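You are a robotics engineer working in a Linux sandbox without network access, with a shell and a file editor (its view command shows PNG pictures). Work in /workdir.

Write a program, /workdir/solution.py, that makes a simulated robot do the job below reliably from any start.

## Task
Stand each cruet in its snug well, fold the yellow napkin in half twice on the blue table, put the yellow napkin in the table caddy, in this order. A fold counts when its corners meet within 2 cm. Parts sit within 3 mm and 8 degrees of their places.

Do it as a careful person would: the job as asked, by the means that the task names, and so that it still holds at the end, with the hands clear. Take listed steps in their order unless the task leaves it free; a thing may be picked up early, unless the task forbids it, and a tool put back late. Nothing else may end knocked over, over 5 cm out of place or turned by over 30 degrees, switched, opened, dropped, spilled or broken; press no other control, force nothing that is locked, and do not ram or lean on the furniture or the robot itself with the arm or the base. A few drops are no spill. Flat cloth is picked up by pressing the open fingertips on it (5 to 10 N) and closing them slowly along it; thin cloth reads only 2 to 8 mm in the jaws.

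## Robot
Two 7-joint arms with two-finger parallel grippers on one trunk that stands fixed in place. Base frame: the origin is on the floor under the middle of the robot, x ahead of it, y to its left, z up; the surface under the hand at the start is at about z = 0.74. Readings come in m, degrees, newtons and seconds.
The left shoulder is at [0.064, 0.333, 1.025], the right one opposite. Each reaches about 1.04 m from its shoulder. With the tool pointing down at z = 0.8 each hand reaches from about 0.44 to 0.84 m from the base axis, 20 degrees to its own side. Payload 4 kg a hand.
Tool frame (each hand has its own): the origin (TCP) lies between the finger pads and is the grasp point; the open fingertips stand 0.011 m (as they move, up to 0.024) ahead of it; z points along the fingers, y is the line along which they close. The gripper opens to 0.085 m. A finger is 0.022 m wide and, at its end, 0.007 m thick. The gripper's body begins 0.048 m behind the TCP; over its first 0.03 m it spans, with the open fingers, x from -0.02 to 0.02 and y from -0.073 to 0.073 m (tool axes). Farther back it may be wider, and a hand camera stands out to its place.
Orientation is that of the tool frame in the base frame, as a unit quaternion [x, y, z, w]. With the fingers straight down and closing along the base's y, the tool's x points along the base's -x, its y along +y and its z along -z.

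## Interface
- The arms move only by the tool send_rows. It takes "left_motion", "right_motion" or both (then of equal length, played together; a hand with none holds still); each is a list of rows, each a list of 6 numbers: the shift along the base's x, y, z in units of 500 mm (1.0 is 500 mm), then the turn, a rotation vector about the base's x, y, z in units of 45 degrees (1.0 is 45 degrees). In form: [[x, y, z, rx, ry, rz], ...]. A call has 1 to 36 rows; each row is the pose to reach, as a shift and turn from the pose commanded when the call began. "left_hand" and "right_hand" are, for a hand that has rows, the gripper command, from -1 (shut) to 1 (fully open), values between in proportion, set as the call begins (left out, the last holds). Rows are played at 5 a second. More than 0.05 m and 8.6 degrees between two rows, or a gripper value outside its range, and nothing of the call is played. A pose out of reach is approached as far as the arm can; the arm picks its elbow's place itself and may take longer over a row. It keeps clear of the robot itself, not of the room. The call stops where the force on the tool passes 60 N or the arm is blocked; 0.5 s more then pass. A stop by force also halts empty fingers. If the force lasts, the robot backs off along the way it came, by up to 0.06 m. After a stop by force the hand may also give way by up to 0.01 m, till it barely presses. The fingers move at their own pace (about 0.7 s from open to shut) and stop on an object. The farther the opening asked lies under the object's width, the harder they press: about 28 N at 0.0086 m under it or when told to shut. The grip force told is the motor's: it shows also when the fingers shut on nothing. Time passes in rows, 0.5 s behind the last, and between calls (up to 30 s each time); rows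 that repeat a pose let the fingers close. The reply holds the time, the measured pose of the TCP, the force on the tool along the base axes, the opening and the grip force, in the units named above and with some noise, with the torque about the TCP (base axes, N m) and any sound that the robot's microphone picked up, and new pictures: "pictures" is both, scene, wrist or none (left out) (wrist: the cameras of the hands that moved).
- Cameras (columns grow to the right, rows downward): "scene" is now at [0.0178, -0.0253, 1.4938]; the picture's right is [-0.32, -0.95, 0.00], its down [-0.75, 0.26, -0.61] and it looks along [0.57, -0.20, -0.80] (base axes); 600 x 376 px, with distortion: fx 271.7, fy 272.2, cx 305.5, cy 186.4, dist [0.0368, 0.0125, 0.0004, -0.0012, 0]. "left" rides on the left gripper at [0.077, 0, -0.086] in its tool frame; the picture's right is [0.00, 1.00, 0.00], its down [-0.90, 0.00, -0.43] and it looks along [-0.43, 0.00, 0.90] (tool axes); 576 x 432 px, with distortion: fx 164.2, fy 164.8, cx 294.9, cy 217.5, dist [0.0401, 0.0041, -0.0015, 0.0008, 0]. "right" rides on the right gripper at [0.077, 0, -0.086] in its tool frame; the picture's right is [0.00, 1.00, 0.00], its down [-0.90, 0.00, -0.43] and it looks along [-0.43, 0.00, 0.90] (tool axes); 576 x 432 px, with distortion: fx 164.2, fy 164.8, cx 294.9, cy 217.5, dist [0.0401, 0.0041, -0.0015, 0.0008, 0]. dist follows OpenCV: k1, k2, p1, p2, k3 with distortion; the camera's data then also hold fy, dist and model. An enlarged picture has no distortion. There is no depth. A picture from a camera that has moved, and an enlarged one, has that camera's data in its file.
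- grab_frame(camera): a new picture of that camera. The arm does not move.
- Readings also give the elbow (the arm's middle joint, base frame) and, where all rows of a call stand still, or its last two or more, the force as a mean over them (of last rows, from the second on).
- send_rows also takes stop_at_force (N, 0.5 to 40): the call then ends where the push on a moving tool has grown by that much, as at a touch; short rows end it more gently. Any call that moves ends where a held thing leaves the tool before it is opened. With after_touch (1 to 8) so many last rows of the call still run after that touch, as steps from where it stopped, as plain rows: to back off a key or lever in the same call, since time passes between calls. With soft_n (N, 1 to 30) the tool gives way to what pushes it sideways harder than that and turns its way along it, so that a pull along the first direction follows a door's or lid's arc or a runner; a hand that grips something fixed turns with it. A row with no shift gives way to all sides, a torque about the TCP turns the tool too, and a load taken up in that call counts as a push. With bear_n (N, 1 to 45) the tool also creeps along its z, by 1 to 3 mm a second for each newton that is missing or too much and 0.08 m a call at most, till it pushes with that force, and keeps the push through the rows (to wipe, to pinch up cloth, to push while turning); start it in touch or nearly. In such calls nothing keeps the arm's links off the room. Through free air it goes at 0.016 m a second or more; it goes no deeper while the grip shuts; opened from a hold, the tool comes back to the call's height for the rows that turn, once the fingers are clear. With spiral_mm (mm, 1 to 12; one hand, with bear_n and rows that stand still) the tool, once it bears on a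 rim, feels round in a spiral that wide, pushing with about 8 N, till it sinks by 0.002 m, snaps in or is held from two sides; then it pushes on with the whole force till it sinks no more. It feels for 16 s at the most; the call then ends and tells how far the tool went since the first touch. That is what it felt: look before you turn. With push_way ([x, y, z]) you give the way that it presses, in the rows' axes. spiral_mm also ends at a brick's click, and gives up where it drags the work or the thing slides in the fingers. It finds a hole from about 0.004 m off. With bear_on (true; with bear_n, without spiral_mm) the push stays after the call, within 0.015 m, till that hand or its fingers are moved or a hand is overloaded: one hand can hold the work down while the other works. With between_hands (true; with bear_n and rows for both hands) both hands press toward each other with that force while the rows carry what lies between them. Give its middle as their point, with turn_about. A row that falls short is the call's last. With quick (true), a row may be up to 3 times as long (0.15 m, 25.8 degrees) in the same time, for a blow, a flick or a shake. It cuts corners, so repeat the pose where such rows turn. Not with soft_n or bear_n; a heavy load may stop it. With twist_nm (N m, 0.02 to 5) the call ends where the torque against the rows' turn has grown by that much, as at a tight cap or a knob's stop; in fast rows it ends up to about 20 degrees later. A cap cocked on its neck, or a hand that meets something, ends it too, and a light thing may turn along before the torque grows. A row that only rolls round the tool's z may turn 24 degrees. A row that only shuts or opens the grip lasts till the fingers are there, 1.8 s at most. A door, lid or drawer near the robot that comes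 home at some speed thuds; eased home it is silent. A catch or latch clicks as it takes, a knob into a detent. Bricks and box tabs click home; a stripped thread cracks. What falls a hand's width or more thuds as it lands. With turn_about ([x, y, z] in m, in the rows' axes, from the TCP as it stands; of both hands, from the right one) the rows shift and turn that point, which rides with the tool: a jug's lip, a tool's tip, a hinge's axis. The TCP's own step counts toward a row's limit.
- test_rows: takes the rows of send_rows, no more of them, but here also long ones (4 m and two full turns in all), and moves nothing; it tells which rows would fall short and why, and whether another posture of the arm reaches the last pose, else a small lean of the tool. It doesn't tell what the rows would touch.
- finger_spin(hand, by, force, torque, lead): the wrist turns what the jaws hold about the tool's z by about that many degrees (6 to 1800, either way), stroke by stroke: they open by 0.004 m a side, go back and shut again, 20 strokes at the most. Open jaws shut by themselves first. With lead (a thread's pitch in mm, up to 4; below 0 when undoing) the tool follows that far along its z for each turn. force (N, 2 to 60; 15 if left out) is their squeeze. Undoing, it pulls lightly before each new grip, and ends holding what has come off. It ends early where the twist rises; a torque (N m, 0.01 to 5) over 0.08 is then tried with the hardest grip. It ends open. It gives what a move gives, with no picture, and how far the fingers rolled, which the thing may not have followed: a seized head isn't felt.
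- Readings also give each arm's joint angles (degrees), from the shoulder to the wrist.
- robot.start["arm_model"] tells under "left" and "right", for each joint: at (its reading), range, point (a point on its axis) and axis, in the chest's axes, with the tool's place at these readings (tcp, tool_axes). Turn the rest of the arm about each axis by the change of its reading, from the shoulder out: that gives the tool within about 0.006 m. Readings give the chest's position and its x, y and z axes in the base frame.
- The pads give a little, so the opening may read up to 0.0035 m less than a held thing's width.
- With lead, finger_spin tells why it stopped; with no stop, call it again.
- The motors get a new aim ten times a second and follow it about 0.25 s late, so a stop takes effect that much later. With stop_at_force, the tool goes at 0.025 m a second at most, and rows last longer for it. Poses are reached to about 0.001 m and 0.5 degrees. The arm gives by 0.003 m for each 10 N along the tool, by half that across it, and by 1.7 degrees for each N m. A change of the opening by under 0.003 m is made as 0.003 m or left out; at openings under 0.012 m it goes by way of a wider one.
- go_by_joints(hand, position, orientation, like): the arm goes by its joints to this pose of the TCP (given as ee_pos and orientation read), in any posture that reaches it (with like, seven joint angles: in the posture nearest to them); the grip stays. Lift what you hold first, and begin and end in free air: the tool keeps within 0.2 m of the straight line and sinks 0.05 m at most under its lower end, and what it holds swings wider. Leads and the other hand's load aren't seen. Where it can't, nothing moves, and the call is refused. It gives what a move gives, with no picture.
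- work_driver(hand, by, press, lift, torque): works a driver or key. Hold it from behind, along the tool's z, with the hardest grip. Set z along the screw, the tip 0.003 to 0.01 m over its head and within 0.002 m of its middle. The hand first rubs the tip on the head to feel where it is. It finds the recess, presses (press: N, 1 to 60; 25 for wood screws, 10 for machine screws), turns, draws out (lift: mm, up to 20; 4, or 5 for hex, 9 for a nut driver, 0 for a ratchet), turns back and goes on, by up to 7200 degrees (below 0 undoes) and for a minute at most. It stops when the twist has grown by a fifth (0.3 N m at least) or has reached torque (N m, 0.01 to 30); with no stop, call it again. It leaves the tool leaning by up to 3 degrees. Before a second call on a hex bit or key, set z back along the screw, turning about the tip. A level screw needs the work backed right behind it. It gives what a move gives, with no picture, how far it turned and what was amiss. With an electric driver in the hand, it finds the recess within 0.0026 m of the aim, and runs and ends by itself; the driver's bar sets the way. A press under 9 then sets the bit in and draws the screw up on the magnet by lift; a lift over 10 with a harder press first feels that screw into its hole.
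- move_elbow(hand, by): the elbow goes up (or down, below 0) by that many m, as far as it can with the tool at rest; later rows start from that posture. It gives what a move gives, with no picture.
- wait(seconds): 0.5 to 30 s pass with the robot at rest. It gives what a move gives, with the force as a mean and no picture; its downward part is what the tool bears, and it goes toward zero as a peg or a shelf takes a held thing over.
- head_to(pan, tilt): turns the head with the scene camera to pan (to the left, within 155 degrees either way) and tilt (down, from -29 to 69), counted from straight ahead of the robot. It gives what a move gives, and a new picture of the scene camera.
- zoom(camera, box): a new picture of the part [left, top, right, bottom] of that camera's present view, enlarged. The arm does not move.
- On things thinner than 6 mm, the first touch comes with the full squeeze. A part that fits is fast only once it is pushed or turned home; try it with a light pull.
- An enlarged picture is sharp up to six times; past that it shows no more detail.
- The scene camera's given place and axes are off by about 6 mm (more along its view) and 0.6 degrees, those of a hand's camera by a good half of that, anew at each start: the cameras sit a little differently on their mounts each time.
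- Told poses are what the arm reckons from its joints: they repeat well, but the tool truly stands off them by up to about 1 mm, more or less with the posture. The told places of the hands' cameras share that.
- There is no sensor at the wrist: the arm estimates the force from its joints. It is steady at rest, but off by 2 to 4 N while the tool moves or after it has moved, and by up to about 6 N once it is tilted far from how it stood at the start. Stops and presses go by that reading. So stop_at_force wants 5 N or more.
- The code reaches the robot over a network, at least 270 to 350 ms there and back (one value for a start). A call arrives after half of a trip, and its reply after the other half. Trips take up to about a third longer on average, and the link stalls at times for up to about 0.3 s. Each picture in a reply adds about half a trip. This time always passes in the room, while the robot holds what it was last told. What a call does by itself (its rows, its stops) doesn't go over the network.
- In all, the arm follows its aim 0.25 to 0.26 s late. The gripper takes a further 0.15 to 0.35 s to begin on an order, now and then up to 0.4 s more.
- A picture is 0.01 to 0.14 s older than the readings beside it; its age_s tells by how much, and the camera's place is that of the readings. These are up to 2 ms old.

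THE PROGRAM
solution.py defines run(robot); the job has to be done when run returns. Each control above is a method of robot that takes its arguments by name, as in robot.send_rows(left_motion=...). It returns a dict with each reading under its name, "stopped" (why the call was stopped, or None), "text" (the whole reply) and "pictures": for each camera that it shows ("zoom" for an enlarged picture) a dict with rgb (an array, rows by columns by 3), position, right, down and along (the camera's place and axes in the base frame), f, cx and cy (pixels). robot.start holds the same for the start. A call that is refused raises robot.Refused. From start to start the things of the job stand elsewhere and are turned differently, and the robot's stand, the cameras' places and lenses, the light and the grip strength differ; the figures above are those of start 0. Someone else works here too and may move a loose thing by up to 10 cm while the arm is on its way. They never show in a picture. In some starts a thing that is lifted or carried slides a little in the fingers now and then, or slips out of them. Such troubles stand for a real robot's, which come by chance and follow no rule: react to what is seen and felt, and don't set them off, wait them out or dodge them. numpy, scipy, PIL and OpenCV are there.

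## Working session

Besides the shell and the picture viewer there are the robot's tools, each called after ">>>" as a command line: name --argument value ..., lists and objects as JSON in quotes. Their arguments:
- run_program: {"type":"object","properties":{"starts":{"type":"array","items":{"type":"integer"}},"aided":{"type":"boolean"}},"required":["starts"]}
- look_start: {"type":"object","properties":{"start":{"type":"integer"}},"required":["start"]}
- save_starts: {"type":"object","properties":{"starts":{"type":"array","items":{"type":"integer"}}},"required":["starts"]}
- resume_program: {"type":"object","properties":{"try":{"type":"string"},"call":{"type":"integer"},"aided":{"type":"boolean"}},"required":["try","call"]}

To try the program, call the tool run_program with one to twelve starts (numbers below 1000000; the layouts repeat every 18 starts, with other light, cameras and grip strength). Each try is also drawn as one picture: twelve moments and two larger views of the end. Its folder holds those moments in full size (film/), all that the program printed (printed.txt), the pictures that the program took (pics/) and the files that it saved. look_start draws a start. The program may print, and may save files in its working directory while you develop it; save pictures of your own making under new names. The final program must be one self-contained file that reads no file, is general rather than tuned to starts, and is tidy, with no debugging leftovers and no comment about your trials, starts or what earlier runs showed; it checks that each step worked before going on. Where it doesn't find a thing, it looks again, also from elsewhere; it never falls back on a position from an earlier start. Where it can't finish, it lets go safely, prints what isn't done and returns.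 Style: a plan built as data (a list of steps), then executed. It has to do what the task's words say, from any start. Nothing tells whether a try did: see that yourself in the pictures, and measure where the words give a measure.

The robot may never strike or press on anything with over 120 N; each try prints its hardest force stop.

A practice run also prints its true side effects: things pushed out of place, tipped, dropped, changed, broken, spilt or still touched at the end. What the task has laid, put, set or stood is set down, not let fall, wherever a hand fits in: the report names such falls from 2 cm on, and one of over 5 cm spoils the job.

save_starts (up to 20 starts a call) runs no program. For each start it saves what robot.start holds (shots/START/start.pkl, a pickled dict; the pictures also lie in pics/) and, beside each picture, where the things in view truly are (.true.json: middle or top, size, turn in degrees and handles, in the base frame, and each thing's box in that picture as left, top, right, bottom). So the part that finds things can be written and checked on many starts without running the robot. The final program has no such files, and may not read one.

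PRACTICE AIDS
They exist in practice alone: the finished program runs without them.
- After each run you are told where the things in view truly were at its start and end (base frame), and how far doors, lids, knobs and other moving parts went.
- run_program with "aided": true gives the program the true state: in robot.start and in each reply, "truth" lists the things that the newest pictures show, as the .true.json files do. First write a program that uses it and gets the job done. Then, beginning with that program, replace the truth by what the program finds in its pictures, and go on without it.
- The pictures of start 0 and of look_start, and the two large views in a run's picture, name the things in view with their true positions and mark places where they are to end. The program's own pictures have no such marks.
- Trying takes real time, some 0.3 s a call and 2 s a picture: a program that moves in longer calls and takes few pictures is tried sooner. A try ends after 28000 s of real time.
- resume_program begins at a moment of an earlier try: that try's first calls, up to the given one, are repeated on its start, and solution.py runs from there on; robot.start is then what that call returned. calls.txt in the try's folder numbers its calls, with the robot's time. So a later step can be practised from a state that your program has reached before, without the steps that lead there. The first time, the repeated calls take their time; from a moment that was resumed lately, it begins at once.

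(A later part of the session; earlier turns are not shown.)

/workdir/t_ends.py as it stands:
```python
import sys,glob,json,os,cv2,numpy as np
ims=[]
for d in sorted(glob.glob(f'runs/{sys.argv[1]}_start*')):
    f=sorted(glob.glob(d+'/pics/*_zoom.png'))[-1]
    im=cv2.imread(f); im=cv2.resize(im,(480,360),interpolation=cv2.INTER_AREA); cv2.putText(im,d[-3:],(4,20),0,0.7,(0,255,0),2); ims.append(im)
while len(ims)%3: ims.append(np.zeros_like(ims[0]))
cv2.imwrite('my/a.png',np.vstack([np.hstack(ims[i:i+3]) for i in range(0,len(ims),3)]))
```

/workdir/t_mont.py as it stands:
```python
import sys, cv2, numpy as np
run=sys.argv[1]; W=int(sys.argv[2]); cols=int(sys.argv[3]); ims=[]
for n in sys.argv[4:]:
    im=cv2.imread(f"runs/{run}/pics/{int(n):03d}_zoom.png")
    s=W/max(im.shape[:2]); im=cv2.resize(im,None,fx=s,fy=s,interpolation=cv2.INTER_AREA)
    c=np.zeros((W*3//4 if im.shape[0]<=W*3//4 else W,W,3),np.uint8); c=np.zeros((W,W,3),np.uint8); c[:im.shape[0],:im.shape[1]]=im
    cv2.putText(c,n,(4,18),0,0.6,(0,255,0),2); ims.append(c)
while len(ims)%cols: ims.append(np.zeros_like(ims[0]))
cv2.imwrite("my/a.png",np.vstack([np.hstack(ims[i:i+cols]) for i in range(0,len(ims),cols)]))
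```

```bash
cd /workdir; python t_ends.py 051 2>&1 | head; ls runs/051_start462 | head -20; cat runs/051_start462/printed.txt | head -40; ls runs/051_start462/pics | wc -l
```

```text
calls.txt
film
film.png
pics
printed.txt
solution.py
fold the napkin in half: the left hand did not get to its place: out of reach
check the second fold: the folded napkin measures 199 by 198 mm
check the second fold: the folded napkin measures 201 by 199 mm
Not done: check the second fold; put the napkin in the caddy; check the napkin in the caddy; take the hands away
170
```

```bash
cd /workdir; cat src/cloth.py
```

```text
# ---------------------------------------------------------------- sliding the napkin on the table

BEST_LEAN = -4.5
PRESS = dict(bear_n=6, push_way=[0, 0, -1])


def view_from_above(job, middle):
    park(job, "left")
    target = job.edge.point((0.21, middle))
    job.rig.swing("right", viewpoint(target, 0.38, job.edge.yaw, 11))
    return job.rig.look("right", target, 0.27)


def view_napkin(job):
    """The napkin as the right hand's camera sees it from above: in its lane, or else to either side of it."""
    for middle in job.lane + np.array([0, 0.25, -0.25]):
        view = view_from_above(job, middle)
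        job.edge = fit_edge(view, job.edge, middle) or job.edge
        with suppress(Failure):
            return Napkin(view, job.edge, middle)
    raise Failure("the napkin is not in sight")


def find_napkin(job):
    """Find the table's edge, the napkin, and the lane between the other things in which to fold it."""
    job.edge = job.edge or near_edge(job.table)
    DEV.tag = "find"  #dbg
    job.lane = job.edge.place(job.table.mean(0))[1]
    with suppress(Failure):
        job.lane = Napkin(view_table(job), job.edge, job.lane).middle[1]
    right, left = view_napkin(job).room()
    job.lane = float(np.clip((right + left) / 2, left - SIDE / 2 - 0.035, left - SIDE / 2 - 0.012))
    DEV.log("R lane", job.edge, right, left, job.lane)  #dbg
    job.rig.turn_head(job.edge.point((0.15, job.lane)))


def lead(job, *stages, **options):
    """Lead the hands through stages, each a pose for every hand, and check that they got there."""
    rig = job.rig
    stopped = rig.follow({hand: [stage[hand] for stage in stages] for hand in stages[0]}, **options)
    if not stopped and 0.003 < max(norm(rig.pose(hand)[0] - p) for hand, (p, _) in stages[-1].items()) < 0.015:
        stopped = go(job, stages[-1], **options)
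    for hand, pose in stages[-1].items():
        if not rig.arrived(hand, pose, 0.008):
            raise Failure(f"the {hand} hand did not get to its place: {stopped or 'out of reach'}")


def go(job, stage, **options):
    """Lead the hands toward one stage; returns why the robot stopped, if it did."""
    return job.rig.follow({hand: [pose] for hand, pose in stage.items()}, **options)


def stay(job, hands, **options):
    return go(job, {hand: job.rig.pose(hand) for hand in hands}, **options)


def shifted(poses, by):
    return {hand: (p + by, r) for hand, (p, r) in poses.items()}


def rise(job, hands):
    go(job, {hand: raised(job.rig.pose(hand), FREE_Z) for hand in hands}, hold=0)


def hover(job, poses):
    """Bring these hands over their poses, and the other one out of the way."""
    park(job, *(hand for hand in HANDS if hand not in poses))
    for hand in HANDS[::-1]:
        if hand in poses and not job.rig.swing(hand, raised(poses[hand], FREE_Z)):
            raise Failure(f"the {hand} hand does not get over the napkin")


def pressing(point, yaw, tilt=0, gap=0.0):
    """The pose in which the fingertips just touch `point` from above."""
    turn = tool(yaw, tilt)
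    return point + UP * 0.011 * np.sin(np.radians(tilt)) - turn.apply(UP * tip_reach(gap)), turn


def press_and_lead(job, stages, gap):
    """Press the fingertips on the napkin in the first stage, and slide it through the others."""
    rig, start = job.rig, stages[0]
    hover(job, start)
    lead(job, shifted(start, UP * 0.03), start, grip=gap, hold=2)
    stay(job, start, hold=4, **PRESS)
    sunk = {hand: UP * (rig.pose(hand)[0] - start[hand][0])[2] for hand in start}
    rig.follow({hand: [(stage[hand][0] + sunk[hand], stage[hand][1]) for stage in stages[1:]] for hand in start},
               step=0.011, hold=0, **PRESS)
    rise(job, start)


def fingertip_poses(job, hand, points, gap=0.0):
    """Poses for pressing on these points in turn, as upright as the reach allows and clear of the cruets."""
    arm, spheres, posts, options = job.rig.arms[hand], hand_spheres(gap), job.posts(), []
    for turn in (0, 15, -15, 30, -30, 45, -45):
        yaw = arm.bearing(points[0]) + turn
        for tilt in range(0, 56, 2):
            poses = [pressing(point, yaw, tilt, gap) for point in points]
            if all(arm.stretch(raised(pose, z)) < WRIST_REACH - 0.01 for pose in poses for z in (TABLE_Z, FREE_Z)):
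                room = min(clearance(pose, spheres, posts) for pose in poses)
                options.append((min(room, 0.015) - abs(turn) * 1e-5, room, poses))
                break
    _, room, poses = max(options, key=lambda option: option[0], default=(0, -1.0, None))
    DEV.log("R tips", hand, round(room, 3))  #dbg
    if room < 0:
        raise Failure(f"the {hand} hand has no free way to the napkin")
    return poses


def drag(job, ways):
    """Drag points of the napkin with shut fingertips; `ways` gives each hand its places."""
    poses = {hand: fingertip_poses(job, hand, job.edge.point(places, 0.004)) for hand, places in ways.items()}
    press_and_lead(job, [dict(zip(poses, stage)) for stage in zip(*poses.values())], 0.0)


def slide(job, way):
    """Shift and turn the whole napkin under the right hand's open fingertips, through (place, angle)."""
    press_and_lead(job, [{"right": pressing(job.edge.point(place, 0.004), job.edge.yaw + angle, gap=FULL_GAP)}
                         for place, angle in way], FULL_GAP)


def stretch_diagonal(job, napkin):
    """Hold the near left corner and draw the far right one away, which opens the folds and undoes a shear."""
    corners = napkin.near_corners()
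    angle = side_of(corners)[1]
    inward, right = toward(angle), toward(angle - 90)
    held = corners[0] + 0.025 * (inward + right)
    far = napkin.tip(angle - 45) - 0.02 * inward - 0.035 * right
    length = max(0.393, norm(far - held) + 0.008 + 0.003 * min(napkin.lean() - BEST_LEAN, 5))
    DEV.log("R stretch", DEV.mm(held), DEV.mm(far), DEV.mm([norm(far - held), length]))  #dbg
    drag(job, {"left": [held, held], "right": [far, held + length * toward(angle - 44)]})


def draw_back(job, napkin):
    """Draw what hangs over the edge back onto the table; cloth can be pulled but not pushed."""
    depth = min(0.24, napkin.outline[:, 0].max() - 0.07)
    row = napkin.outline[np.abs(napkin.outline[:, 0] - depth) < 0.02, 1]
    ends = (row.max() - 0.04, row.min() + 0.04)
    drag(job, {hand: [(depth, along), (depth + 0.045, along)] for hand, along in zip(HANDS, ends)})


def draw_near(job, napkin):
    """Draw the crumpled napkin into its lane by its near left corner, and only then toward the table's edge."""
    along, lane = napkin.tip(135)[1] - 0.07, job.lane + SIDE / 2 - 0.07
    inward = napkin.near_side(along) + 0.014
    drag(job, {"right": [(inward, along), (inward, lane), (0.055, lane)]})


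def draw_corners(job, corners, goal):
    """Draw both near corners to a line along the table's edge, at `goal` inward from it."""
    across, span = unit(corners[0] - corners[1]), min(norm(corners[0] - corners[1]) + 0.004, SIDE) / 2 - 0.025
    inward = np.array([across[1], -across[0]])
    drag(job, {hand: [corner + 0.04 * inward - side * 0.025 * across, (goal + 0.04, job.lane + side * span)]
               for hand, corner, side in zip(HANDS, corners, (1, -1))})


def spread_napkin(job, overhang):
    """Draw the napkin out square, with its near side straight and a little over the table's edge.

    What hangs over the edge droops and looks too short, so the last pull is measured on the table.
    """
    pulled, stretches, droop = False, 0, -0.011
    for _ in range(12):
        DEV.tag = "spread"  #dbg
        napkin = view_napkin(job)
        corners = napkin.near_corners()
        nearest, farthest = corners[:, 0].min(), corners[:, 0].max()
        DEV.log("R spread", round(napkin.lean(), 1), DEV.corners(job, corners))  #dbg
        staged = farthest < 0.05 and farthest - nearest < 0.03 and abs(corners[:, 1].mean() - job.lane) < 0.025
        if pulled and nearest > -0.04 and farthest < droop:
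            return napkin
        if nearest + farthest < -0.01 or pulled and nearest < -0.008:
            draw_back(job, napkin)
            pulled, droop = False, 0.005
        elif staged and (not stretches or napkin.lean() > BEST_LEAN + 2 and stretches < 3):
            stretch_diagonal(job, napkin)
            pulled, stretches = False, stretches + 1
        elif corners[0][0] > 0.11:
            draw_near(job, napkin)
        else:
            pulled = staged and nearest > -0.008
            draw_corners(job, corners, -overhang if pulled else 0.015)
    raise Failure("the napkin's near side does not come to lie along the table's edge")


def turn_strip(job):
    """Turn the once folded napkin clockwise until one of its ends faces the robot."""
    DEV.tag = "turn"  #dbg
    napkin = view_napkin(job)
    if abs(np.sin(np.radians(napkin.angle))) < 0.3:
        return
    angle, way = (napkin.angle - 20) % 180 - 70, []
    for share in np.linspace(0, 1, 7):
        turned = np.radians(90 * share)
        clear = 0.01 + SIDE / 2 * np.sin(turned) + SIDE / 4 * np.cos(turned) if share else 0
        place = (max(napkin.middle[0], clear), napkin.middle[1] + (job.lane - napkin.middle[1]) * share)
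        way.append((place, angle + (-90 - angle) * share))
    slide(job, way)


def bring_to_edge(job, overhang, press_at):
    """Slide the folded napkin until its near side lies square to the table's edge and hangs over it.

    What hangs over is in shade, so the last pull is measured on the table and checked at the far side.
    """
    far_side = None
    for _ in range(6):
        DEV.tag = "edge"  #dbg
        napkin = view_napkin(job)
        corners = napkin.near_corners()
        ends = np.array([(napkin.near_side(along), along) for along in corners[:, 1] + [-0.02, 0.02]])
        DEV.log("R edge", DEV.mm([far_side or 0, napkin.outline[:, 0].max()]), DEV.mm(ends), DEV.corners(job, corners))  #dbg
        if far_side and abs(napkin.outline[:, 0].max() - far_side) < 0.008 and ends[:, 0].max() < 0.004:
            return napkin
        middle, angle = side_of(ends)
        far_side = ((napkin.outline - middle) @ toward(angle)).max() - overhang if ends[:, 0].min() > 0.004 else None
        goal = -overhang if far_side else 0.02
        slide(job, [(middle + toward(angle) * press_at, angle), ((goal + press_at, job.lane), 0)])
    raise Failure("the napkin does not come to lie at the table's edge")


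# ---------------------------------------------------------------- holding and folding the napkin

LANDING = 0.035

# Each hand's distance from its corner and its yaw; the napkin's overhang; how far it then hangs down, and in which way.
Grasp = namedtuple("Grasp", "hands overhang length slant")
Fold = namedtuple("Fold", "grasp width allowance skew largest")
FIRST_FOLD = Fold(Grasp({"left": (-0.0225, -20), "right": (0.0225, 32)}, 0.019, SIDE, 0),
                  width=SIDE - 0.002, allowance=(-0.007, 0.007), skew=3.0, largest=(0.378, 0.19))
SECOND_FOLD = Fold(Grasp({"left": (-0.03, -35), "right": (0.0225, 45)}, 0.025, SIDE, 0),
                   width=0.0, allowance=(-0.012, -0.005), skew=0.0, largest=(0.205, 0.195))
CORNER_GRASP = Grasp({"left": (-0.042, -18)}, 0.031, 0.205, -35)


def facing(tip, yaw, gap):
    """The pose in which the fingers stand one above the other, and the lower one ends at `tip`."""
    turn = tool(yaw, 55, 270)
    return tip - turn.apply([0, gap / 2, tip_reach(gap)]), turn


def withdrawn(pose, back, lift):
    return pose[0] - at_height(pose[1].apply(UP), 0) * back + UP * lift, pose[1]


class Hold:
    """Hands that hold one side of the napkin, and move as one with that side.

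    A stage tells where the held part of that side is: its place, its height, and how it is turned and tipped forward.
    """

    def __init__(self, job, grasp, poses, place, height):
        self.job, self.length, self.slant, self.place = job, grasp.length, grasp.slant, place
        start, back = job.edge.point(place, height), Rotation.from_euler("z", -job.edge.yaw, degrees=True)
        self.grips = {hand: (back.apply(p - start), back * r) for hand, (p, r) in poses.items()}

    def widen(self, by):
        self.grips = {hand: (p + heading(90) * np.sign(p[1]) * by / 2, r) for hand, (p, r) in self.grips.items()}

    def at(self, place, height, angle=0, dip=0):
        turn = Rotation.from_euler("ZYZ", [self.job.edge.yaw + angle + self.slant, dip, -self.slant], degrees=True)
        origin = self.job.edge.point(place, height)
        return {hand: (origin + turn.apply(p), turn * r) for hand, (p, r) in self.grips.items()}

    def within_reach(self, place, height, angle=0, dip=0):
        """The stage, tipped forward as far as asked or else as the arms' reach allows."""
        stages = [self.at(place, height, angle, less) for less in np.arange(dip, -21, -5)]
        stretches = [max(self.job.rig.arms[hand].stretch(pose) for hand, pose in stage.items()) for stage in stages]
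        return stages[np.maximum(stretches, WRIST_REACH - 0.01).argmin()]

    def laying(self, end, angle, floor=0.0, dip=20):
        """Stages that trail the hanging napkin out flat, turned by `angle`, until the held part is at `end`."""
        hanging = self.length + np.array([(0.005, 0.045), (0, -0.01), (-0.06, -0.02)])
        return [self.within_reach(end + toward(angle + self.slant) * ahead, floor + height, angle, dip)
                for ahead, height in (*hanging, (0.025, 0.06), (0, 0.02))]

    def firm(self, least=0.0007):
        return [least < self.job.rig.gap(hand) < 0.009 for hand in self.grips]

    def lead(self, *stages, **options):
        lead(self.job, *stages, **options)
        DEV.log("R hold", [self.job.rig.gap(hand) for hand in self.grips])  #dbg
        if not all(self.firm()):
            raise Failure("the napkin slipped out of the fingers")

    def release(self, gap=0.016, back=0.043, lift=0.006):
        stay(self.job, self.grips, grip=max(gap, *map(self.job.rig.gap, self.grips)))
        self.job.hold = None
        go(self.job, {hand: withdrawn(self.job.rig.pose(hand), back, lift) for hand in self.grips}, step=0.01, hold=0)
        rise(self.job, self.grips)

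    def lay_back(self):
        """Lay the napkin down in its lane as it lay before, and let go."""
        rig, stages = self.job.rig, self.laying(np.array([0.04, self.place[1]]), 0)
        for stage in [{hand: raised(rig.pose(hand), p[2]) for hand, (p, _) in stages[0].items()}] + stages:
            for _ in range(3):
                if not any(self.firm()) or not go(self.job, stage, step=0.02, hold=0):
                    break
        self.release(0.022)


def view_lane(job):
    DEV.tag += "H"  #dbg
    return job.rig.look("scene", job.edge.point((0.15, job.lane)), 0.3)


def align_head(job, napkin):
    """The table's edge as the head camera sees it, shifted so that its places agree with the hand camera's."""
    view = view_lane(job)
    edge = fit_edge(view, job.edge, job.lane) or job.edge
    along = (Napkin(view, edge, job.lane, depth=0.11).near_corners() - napkin.near_corners())[0, 1]
    job.head_edge = Edge(*edge.point((0, along))[:2], edge.yaw)


def has_moved(job, napkin):
    """Whether the head camera now sees the table's blue where the napkin lay."""
    rgb, seen = job.head_edge.chart(job.lane).draw(view_lane(job), TABLE_Z)
    inner = cv2.erode(napkin.mask.astype(np.uint8), disc(0.014 / napkin.chart.cell)) > 0
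    DEV.log("R bare", (inner & seen & (blueness(rgb) > 0.15)).sum())  #dbg
    return (inner & seen & (blueness(rgb) > 0.15)).sum() * napkin.chart.cell ** 2 > 0.001


def take_overhang(job, napkin, grasp):
    """Take the overhanging side by its faces, next to its corners.

    The lower fingers lift it from below and then stand still while the jaws shut, so that the layers do not shift.
    """
    rig, edge, corners, height = job.rig, job.edge, napkin.near_corners(), 0.009
    places = {hand: np.array([0.002 - 0.011 * abs(np.sin(np.radians(yaw))), corner[1] + inset])
              for corner, (hand, (inset, yaw)) in zip(corners, grasp.hands.items())}

    def fingers(back, height, gap=0.06):
        return {hand: facing(edge.point(places[hand] - toward(yaw) * back, height), edge.yaw + yaw, gap)
                for hand, (_, yaw) in grasp.hands.items()}

    align_head(job, napkin)
    hover(job, fingers(0.052, -0.028))
    lead(job, fingers(0.052, -0.028), grip=0.06, step=0.035)
    if has_moved(job, napkin):
        raise Failure("the napkin no longer lies where it lay")
    place = np.array([0.0025 - grasp.overhang, corners[:, 1].mean() if len(places) == 2 else places["left"][1]])
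    job.hold = Hold(job, grasp, fingers(0, height, 0), place, height)
    for back in (0.0095, 0.0135):
        lead(job, fingers(back, -0.028), step=0.012, stop_at_force=10)
        if not go(job, fingers(back, 0.003), step=0.008, hold=0, stop_at_force=10):
            break
    else:
        raise Failure("a finger catches under the table's edge")
    lead(job, fingers(0, height), step=0.008)
    for gap in (0.04, 0.02, 0.0):
        paths = {hand: [rig.pose(hand), pose] for hand, pose in fingers(0, height, gap).items()}
        rig.follow(paths, grip=gap, hold=0 if gap else 3)
    DEV.log("R taken", [rig.gap(hand) for hand in places], DEV.corners(job, napkin.near_corners()))  #dbg
    if not all(job.hold.firm(0.0011)):
        job.hold.release(0.04, lift=0.0)
        raise Failure("the napkin's side was not caught")
    job.hold.lead(job.hold.at(place, 0.05), step=0.02, hold=0)
    return job.hold


def fold_over(job, napkin, fold):
    """Hang the napkin up by its near side, draw its far side onto the table, and lay the near side on it."""
    corners, lane = napkin.near_corners(), job.lane
    width = corners[0, 1] - corners[1, 1]
    hold = take_overhang(job, napkin, fold.grasp)
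    wider = np.clip(fold.width - width, 0, 0.02)
    hold.widen(wider)
    hold.lead(hold.at((0.02, lane), 0.2, dip=15), hold.at((0.02, lane), 0.37, dip=25),
              hold.at((-0.06, lane), 0.37, dip=25), step=0.025, hold=2)
    DEV.snap(job, "hang")  #dbg
    hold.lead(hold.at((-0.05, lane), 0.14, dip=25), hold.at((LANDING + 0.2, lane), 0.14), step=0.02, hold=2)
    lying = Napkin(view_lane(job), job.head_edge, lane, depth=0.13)
    lower = lying.near_corners()
    DEV.log("R lower", DEV.corners(job, lower))  #dbg
    if abs(norm(lower[0] - lower[1]) - width - wider) > 0.04 or np.ptp(lower[:, 0]) > 0.045:
        raise Failure("the napkin's far side has not come to lie straight")
    inward = np.mean([lying.near_side(along) for along in np.linspace(lower[0, 1] - 0.02, lower[1, 1] + 0.02, 7)])
    goal = np.array([inward, lower[0, 1] - (width + wider) / 2]) + fold.allowance
    hold.lead(*(hold.at(goal + INWARD * ahead, height, fold.skew)
                for ahead, height in ((0.15, 0.15), (0.04, 0.06), (0, 0.024), (0, 0.014))), step=0.013, hold=2)
    DEV.snap(job, "laid")  #dbg
    hold.release()


def fold_once(job):
    napkin = spread_napkin(job, FIRST_FOLD.grasp.overhang)
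    DEV.tag = "f1"  #dbg
    fold_over(job, napkin, FIRST_FOLD)


def fold_again(job):
    napkin = bring_to_edge(job, SECOND_FOLD.grasp.overhang, 0.12)
    DEV.tag = "f2"  #dbg
    fold_over(job, napkin, SECOND_FOLD)


def check_fold(job, fold):
    """A fold whose corners do not meet shows as an outline that is too large."""
    DEV.tag = "done"  #dbg
    napkin = view_napkin(job)
    DEV.folded(job, napkin)  #dbg
    if napkin.length > fold.largest[0] or napkin.width > fold.largest[1]:
        raise Failure(f"the folded napkin measures {napkin.length * 1000:.0f} by {napkin.width * 1000:.0f} mm")


# ---------------------------------------------------------------- putting the napkin in the caddy

def bay(job):
    """The place of the middle of the caddy's open compartment."""
    return job.edge.place(job.caddy.point(0, BAY_ACROSS, 0))


def update_caddy(job, view, partial=False):
    """Find the caddy in a hand camera's picture; returns how far it has moved, as far as that view can tell."""
    caddy, score = spot_caddy(view, Chart.around(job.caddy, 0.32, 0.002), job.caddy.yaw + np.arange(-21, 22, 1.5))
    DEV.log("R caddy", np.array(caddy) - job.caddy, round(score, 2))  #dbg
    moved = norm(np.array(caddy[:2]) - job.caddy[:2])
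    if not partial and score < (0.3 if moved < 0.05 else 0.45):
        raise Failure("the caddy is not in sight")
    if score < (0.6 if moved < 0.05 or partial else 0.45):
        return 0.0
    job.caddy = caddy
    return moved


def plan_laying(job, hold):
    """The stages that lay the napkin in the caddy: squarely in its middle, as far as reach and cruets allow."""
    arm, spheres, posts, options = job.rig.arms["left"], hand_spheres(0.022), job.posts(), []
    yaw, aside = job.caddy.yaw - job.edge.yaw, SIDE / 4 + CORNER_GRASP.hands["left"][0]
    for side, along, across, dip in product((0, 90, 180, 270), (0, -0.04, 0.04), (0, -0.014), (20, 32, 44)):
        angle = wrap(yaw + side)
        middle = bay(job) + toward(yaw) * along + toward(yaw + 90) * across
        end = middle - toward(angle) * SIDE / 4 + toward(angle + 90) * aside
        stages = hold.laying(end, angle, CADDY_FLOOR - TABLE_Z, dip)
        poses = [stage["left"] for stage in stages] + [withdrawn(stages[-1]["left"], 0.04, 0.02)]
        overreach = max(0, max(arm.stretch(pose) for pose in poses) - WRIST_REACH)
        room = min(clearance(pose, spheres, posts) for pose in poses)
        if overreach < 0.025 and room > 0.002:
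            cost = 3e-5 * abs(angle) + 1e-4 * dip + 0.05 * abs(along) + 0.2 * abs(across) + 0.5 * overreach
            options.append((cost - min(room, 0.015), stages))
            DEV.options[id(stages)] = (round(angle), along, across, dip, round(room, 3), round(overreach, 3))  #dbg
    for _, stages in sorted(options, key=lambda option: option[0]):
        if arm.solve(stages[-1]["left"]) is not None:
            DEV.log("R option", DEV.options[id(stages)]); DEV.chosen = DEV.options[id(stages)]  #dbg
            return stages
    raise Failure("the hand has no free way into the caddy")


def put_in_caddy(job):
    """Take the napkin where its four corners meet, so that they stay together, and trail it into the caddy."""
    find_caddy(job)
    job.lane = min(job.lane + 0.08, view_napkin(job).room()[1] - SIDE / 4 - 0.03)
    napkin = bring_to_edge(job, CORNER_GRASP.overhang, 0.075)
    DEV.tag = "f3"  #dbg
    hold = take_overhang(job, napkin, CORNER_GRASP)
    high = hold.length + 0.135
    hold.lead(*(hold.within_reach(hold.place + INWARD * 0.07, height, dip=20) for height in (0.16, high)), step=0.015)
    for _ in range(4):
        hold.lead(hold.within_reach(bay(job) - INWARD * 0.06, high, dip=20), step=0.025, hold=3)
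        DEV.tag = "over"  #dbg
        if update_caddy(job, job.rig.look("left", at_height(job.caddy, CADDY_TOP), 0.3)) > 0.03:
            continue
        stages = plan_laying(job, hold)
        hold.lead(stages[0], step=0.02, hold=3)
        if update_caddy(job, job.rig.look("left", at_height(job.caddy, CADDY_TOP), 0.3), partial=True) < 0.012:
            hold.lead(*stages[1:], step=0.012, hold=2)
            DEV.snap(job, "laid")  #dbg
            hold.release(0.022, 0.04, 0.02)
            return
    raise Failure("the caddy does not stay in its place")


def check_caddy(job):
    """See that the napkin lies flat within the caddy; slide it in if it rests on the rim, and draw a wave out of it."""
    for may_smooth in (True, True, False, False):
        DEV.tag = "incaddy"  #dbg
        view = view_from_above(job, bay(job)[1])
        update_caddy(job, view)
        napkin = Napkin(view, job.edge, bay(job)[1], 0.014)
        axes, (corner, short) = toward(job.caddy.yaw - job.edge.yaw + np.array([0, 90])), napkin.drawn_in_corner()
        low, high = np.percentile((napkin.chart.places[napkin.white] - bay(job)) @ axes.T, (0.5, 99.5), 0)
        DEV.folded(job, napkin); DEV.log("R bay", DEV.mm(low), DEV.mm(high), DEV.mm(corner), DEV.mm(short))  #dbg
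        if norm(low + high) > 0.18:
            break
        if np.any(np.maximum(-low, high) > BAY_SIZE / 2 + 0.004):
            if max(high - low) > 0.23:
                break
            places = [bay(job) + (low + high) / 2 @ axes, bay(job)]
        elif may_smooth and napkin.length < 0.19 and norm(short) > 0.021:
            places = corner + 0.02 * unit(napkin.middle - corner) + np.outer([0, 1.2], short)
        else:
            return
        poses = fingertip_poses(job, "left", job.edge.point(places, 0.011))
        press_and_lead(job, [{"left": pose} for pose in poses], 0.0)
    raise Failure("the napkin does not lie within the caddy")
```

View /workdir/my/a.png

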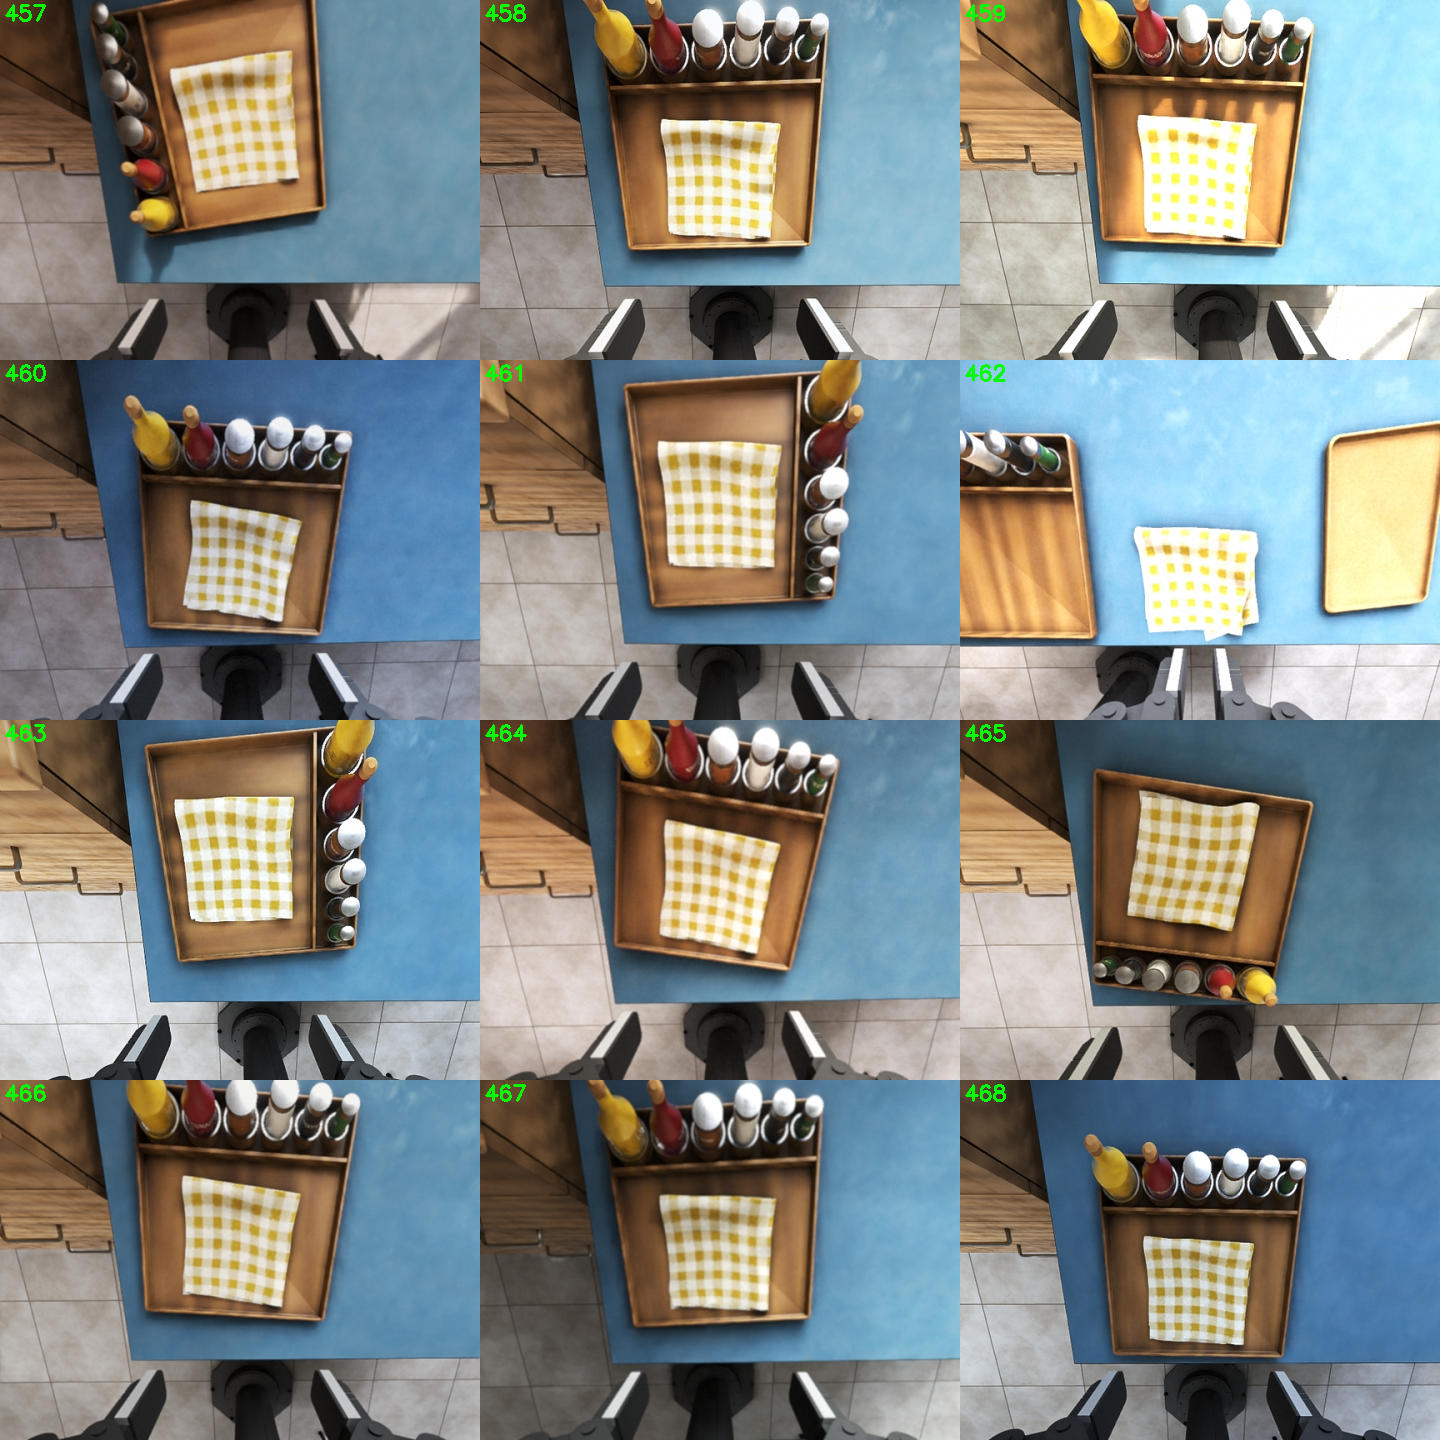

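View /workdir/runs/051_start462/film.png

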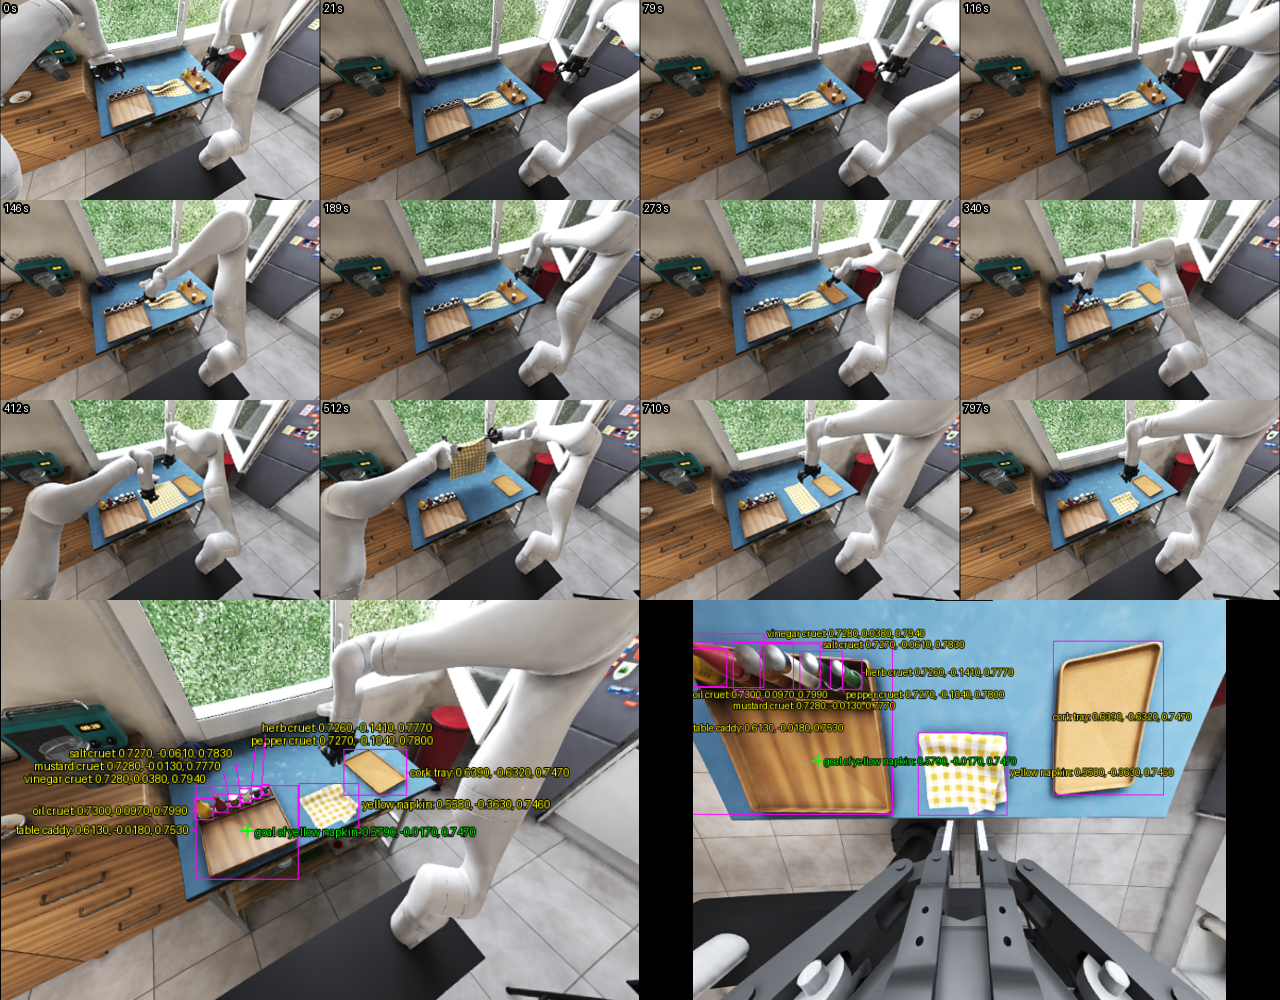

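```bash
cd /workdir; cat src/main.py; wc -l runs/051_start462/calls.txt; ls runs/051_start462/pics | grep png | tr '\n' ' '
```

```text
# ---------------------------------------------------------------- the plan

Step = namedtuple("Step", "goal action arguments attempts")


def build_plan():
    return [
        Step("find the blue table", find_table, (), 2),
        Step("find the caddy and its wells", measure_wells, (), 3),
        Step("find the cruets", find_cruets, (), 2),
        *(Step(f"stand cruet {number} of {len(CRUETS)} in its well", stand_cruets, (number,), 8)
          for number in range(1, len(CRUETS) + 1)),
        Step("find the napkin", find_napkin, (), 3),
        Step("fold the napkin in half", fold_once, (), 5),
        Step("check the first fold", check_fold, (FIRST_FOLD,), 2),
        Step("turn the folded napkin", turn_strip, (), 3),
        Step("fold the napkin in half again", fold_again, (), 4),
        Step("check the second fold", check_fold, (SECOND_FOLD,), 2),
        Step("put the napkin in the caddy", put_in_caddy, (), 4),
        Step("check the napkin in the caddy", check_caddy, (), 2),
        Step("take the hands away", park, HANDS, 2),
    ]


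def let_go(job):
    """Set down whatever the hands hold, and lift them clear of the table."""
    if job.hold is not None:
        job.hold.lay_back()
    for set_down in (set_cruet_aside, put_cruet_down):
        if job.held is not None:
            attempt(job, "set the cruet down", set_down)
    if job.held is not None:
        raise Failure(f"the {job.held.cruet.name} cruet is still in the hand")
    rise(job, HANDS)


def attempt(job, goal, action, *arguments):
    """Try an action once; tells whether it worked, and prints what was amiss if not."""
    try:
        action(job, *arguments)
        return True
    except (Failure, job.rig.robot.Refused) as trouble:
        print(f"{goal}: {trouble}")
        DEV.log("R FAIL", goal, trouble)  #dbg
    except (ValueError, IndexError, cv2.error) as trouble:
        print(f"{goal}: a picture showed too little to work with ({trouble})")
        import traceback; DEV.log("R FAIL", traceback.format_exc())  #dbg
    return False


def perform(job, step):
    """Try a step, each time with empty hands, until it works or its attempts are used up."""
    for _ in range(step.attempts):
        if attempt(job, step.goal, step.action, *step.arguments):
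            return True
        if not any(attempt(job, "let go", let_go) for _ in range(2)):
            break
    return False


def run(robot):
    job, plan = Job(robot), build_plan()
    DEV.truth(robot.start)  #dbg
    for index, step in enumerate(plan):
        if not perform(job, step):
            print("Not done: " + "; ".join(left.goal for left in plan[index:]))
            return
    print("Done: the cruets stand in their wells and the folded napkin lies in the caddy.")
311 runs/051_start462/calls.txt
000_left.png 000_right.png 000_scene.png 005_scene.png 006_zoom.png 007_scene.png 008_zoom.png 009_zoom.png 013_zoom.png 017_zoom.png 021_zoom.png 026_zoom.png 031_zoom.png 034_zoom.png 037_zoom.png 040_zoom.png 044_zoom.png 046_zoom.png 049_zoom.png 051_zoom.png 054_zoom.png 056_zoom.png 064_zoom.png 068_zoom.png 071_zoom.png 073_zoom.png 075_zoom.png 078_zoom.png 080_zoom.png 087_zoom.png 092_zoom.png 094_zoom.png 096_zoom.png 099_zoom.png 101_zoom.png 103_zoom.png 110_zoom.png 115_zoom.png 117_zoom.png 119_zoom.png 121_zoom.png 124_zoom.png 126_zoom.png 133_zoom.png 137_zoom.png 139_zoom.png 142_zoom.png 144_zoom.png 146_zoom.png 148_zoom.png 155_zoom.png 160_zoom.png 162_zoom.png 164_zoom.png 166_zoom.png 169_zoom.png 171_zoom.png 177_zoom.png 181_zoom.png 183_zoom.png 184_scene.png 186_zoom.png 193_zoom.png 204_zoom.png 214_zoom.png 224_zoom.png 225_zoom.png 230_zoom.png 241_zoom.png 257_zoom.png 267_zoom.png 277_zoom.png 287_zoom.png 288_zoom.png 293_zoom.png 303_zoom.png 311_zoom.png 313_zoom.png 321_zoom.png 328_zoom.png 329_zoom.png 333_zoom.png 344_zoom.png 351_zoom.png 355_zoom.png 
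```

```bash
cd /workdir; python t_mont.py 051_start462 360 5 186 193 204 214 224 225 230 241 257 267 277 287 288 293 303 311 313 321 328 329 333 344 351 355 | head; sed -n 165,311p runs/051_start462/calls.txt | cut -c1-150 | head -150
```

```text
165 375.8 s go_by_joints
166 378.0 s send_rows
167 379.8 s send_rows
168 381.6 s send_rows
169 383.6 s send_rows
170 391.4 s go_by_joints
171 393.0 s go_by_joints
172 393.4 s zoom
173 396.2 s go_by_joints
174 404.1 s go_by_joints
175 406.4 s send_rows
176 408.2 s send_rows
177 410.2 s send_rows
178 412.1 s send_rows
179 420.1 s go_by_joints
180 423.3 s go_by_joints
181 423.6 s zoom
182 426.5 s go_by_joints
183 434.4 s go_by_joints
184 437.4 s send_rows
185 439.2 s send_rows
186 441.2 s send_rows
187 443.0 s send_rows
188 450.9 s go_by_joints
189 452.7 s go_by_joints
190 453.0 s zoom
191 453.7 s zoom
192 458.6 s go_by_joints
193 467.1 s go_by_joints
194 469.4 s send_rows
195 469.7 s zoom
196 472.6 s send_rows
197 474.8 s send_rows
198 476.2 s send_rows
199 477.8 s send_rows
200 479.6 s send_rows
201 482.0 s send_rows
202 483.4 s send_rows
203 488.3 s send_rows
204 494.7 s send_rows
205 495.0 s zoom
206 500.9 s send_rows
207 502.3 s send_rows
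208 507.1 s send_rows
209 511.9 s send_rows
210 513.3 s send_rows
211 514.8 s send_rows
212 519.4 s send_rows
213 521.0 s send_rows
214 522.6 s send_rows
215 524.0 s send_rows
216 525.6 s send_rows
217 526.6 s send_rows
218 534.3 s go_by_joints
219 537.9 s go_by_joints
220 538.2 s zoom
221 541.7 s go_by_joints
222 549.6 s go_by_joints
223 551.8 s send_rows
224 553.6 s send_rows
225 554.8 s send_rows
226 556.6 s send_rows
227 564.5 s go_by_joints
228 567.8 s go_by_joints
229 568.1 s zoom
230 570.5 s go_by_joints
231 578.3 s go_by_joints
232 580.5 s send_rows
233 582.3 s send_rows
234 583.9 s send_rows
235 585.7 s send_rows
236 593.6 s go_by_joints
237 595.5 s go_by_joints
238 595.8 s zoom
239 597.8 s go_by_joints
240 605.6 s go_by_joints
241 607.8 s send_rows
242 609.6 s send_rows
243 611.3 s send_rows
244 613.1 s send_rows
245 621.0 s go_by_joints
246 623.3 s go_by_joints
247 623.6 s zoom
248 624.3 s zoom
249 630.1 s go_by_joints
250 638.6 s go_by_joints
251 640.8 s send_rows
252 641.1 s zoom
253 644.1 s send_rows
254 646.1 s send_rows
255 647.5 s send_rows
256 649.7 s send_rows
257 651.5 s send_rows
258 653.9 s send_rows
259 655.4 s send_rows
260 660.2 s send_rows
261 666.6 s send_rows
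262 667.0 s zoom
263 672.7 s send_rows
264 674.3 s send_rows
265 675.9 s send_rows
266 677.6 s send_rows
267 686.0 s go_by_joints
268 690.4 s go_by_joints
269 690.7 s zoom
270 692.3 s go_by_joints
271 692.6 s zoom
272 695.0 s go_by_joints
273 697.2 s send_rows
274 699.0 s send_rows
275 703.4 s send_rows
276 705.2 s send_rows
277 709.8 s go_by_joints
278 710.1 s zoom
279 712.5 s go_by_joints
280 714.8 s send_rows
281 716.6 s send_rows
282 718.2 s send_rows
283 720.0 s send_rows
284 721.9 s go_by_joints
285 722.2 s zoom
286 722.9 s zoom
287 727.7 s go_by_joints
288 736.2 s go_by_joints
289 738.4 s send_rows
290 738.7 s zoom
291 741.7 s send_rows
292 743.7 s send_rows
293 745.1 s send_rows
294 747.0 s send_rows
295 753.0 s send_rows
296 755.4 s send_rows
297 757.2 s send_rows
298 762.0 s send_rows
299 768.4 s send_rows
300 768.7 s zoom
301 774.7 s send_rows
302 776.3 s send_rows
303 778.0 s send_rows
304 779.8 s send_rows
305 788.0 s go_by_joints
306 792.5 s go_by_joints
307 792.8 s zoom
308 794.2 s send_rows
309 795.4 s go_by_joints
310 795.7 s zoom
311 797.1 s send_rows
```

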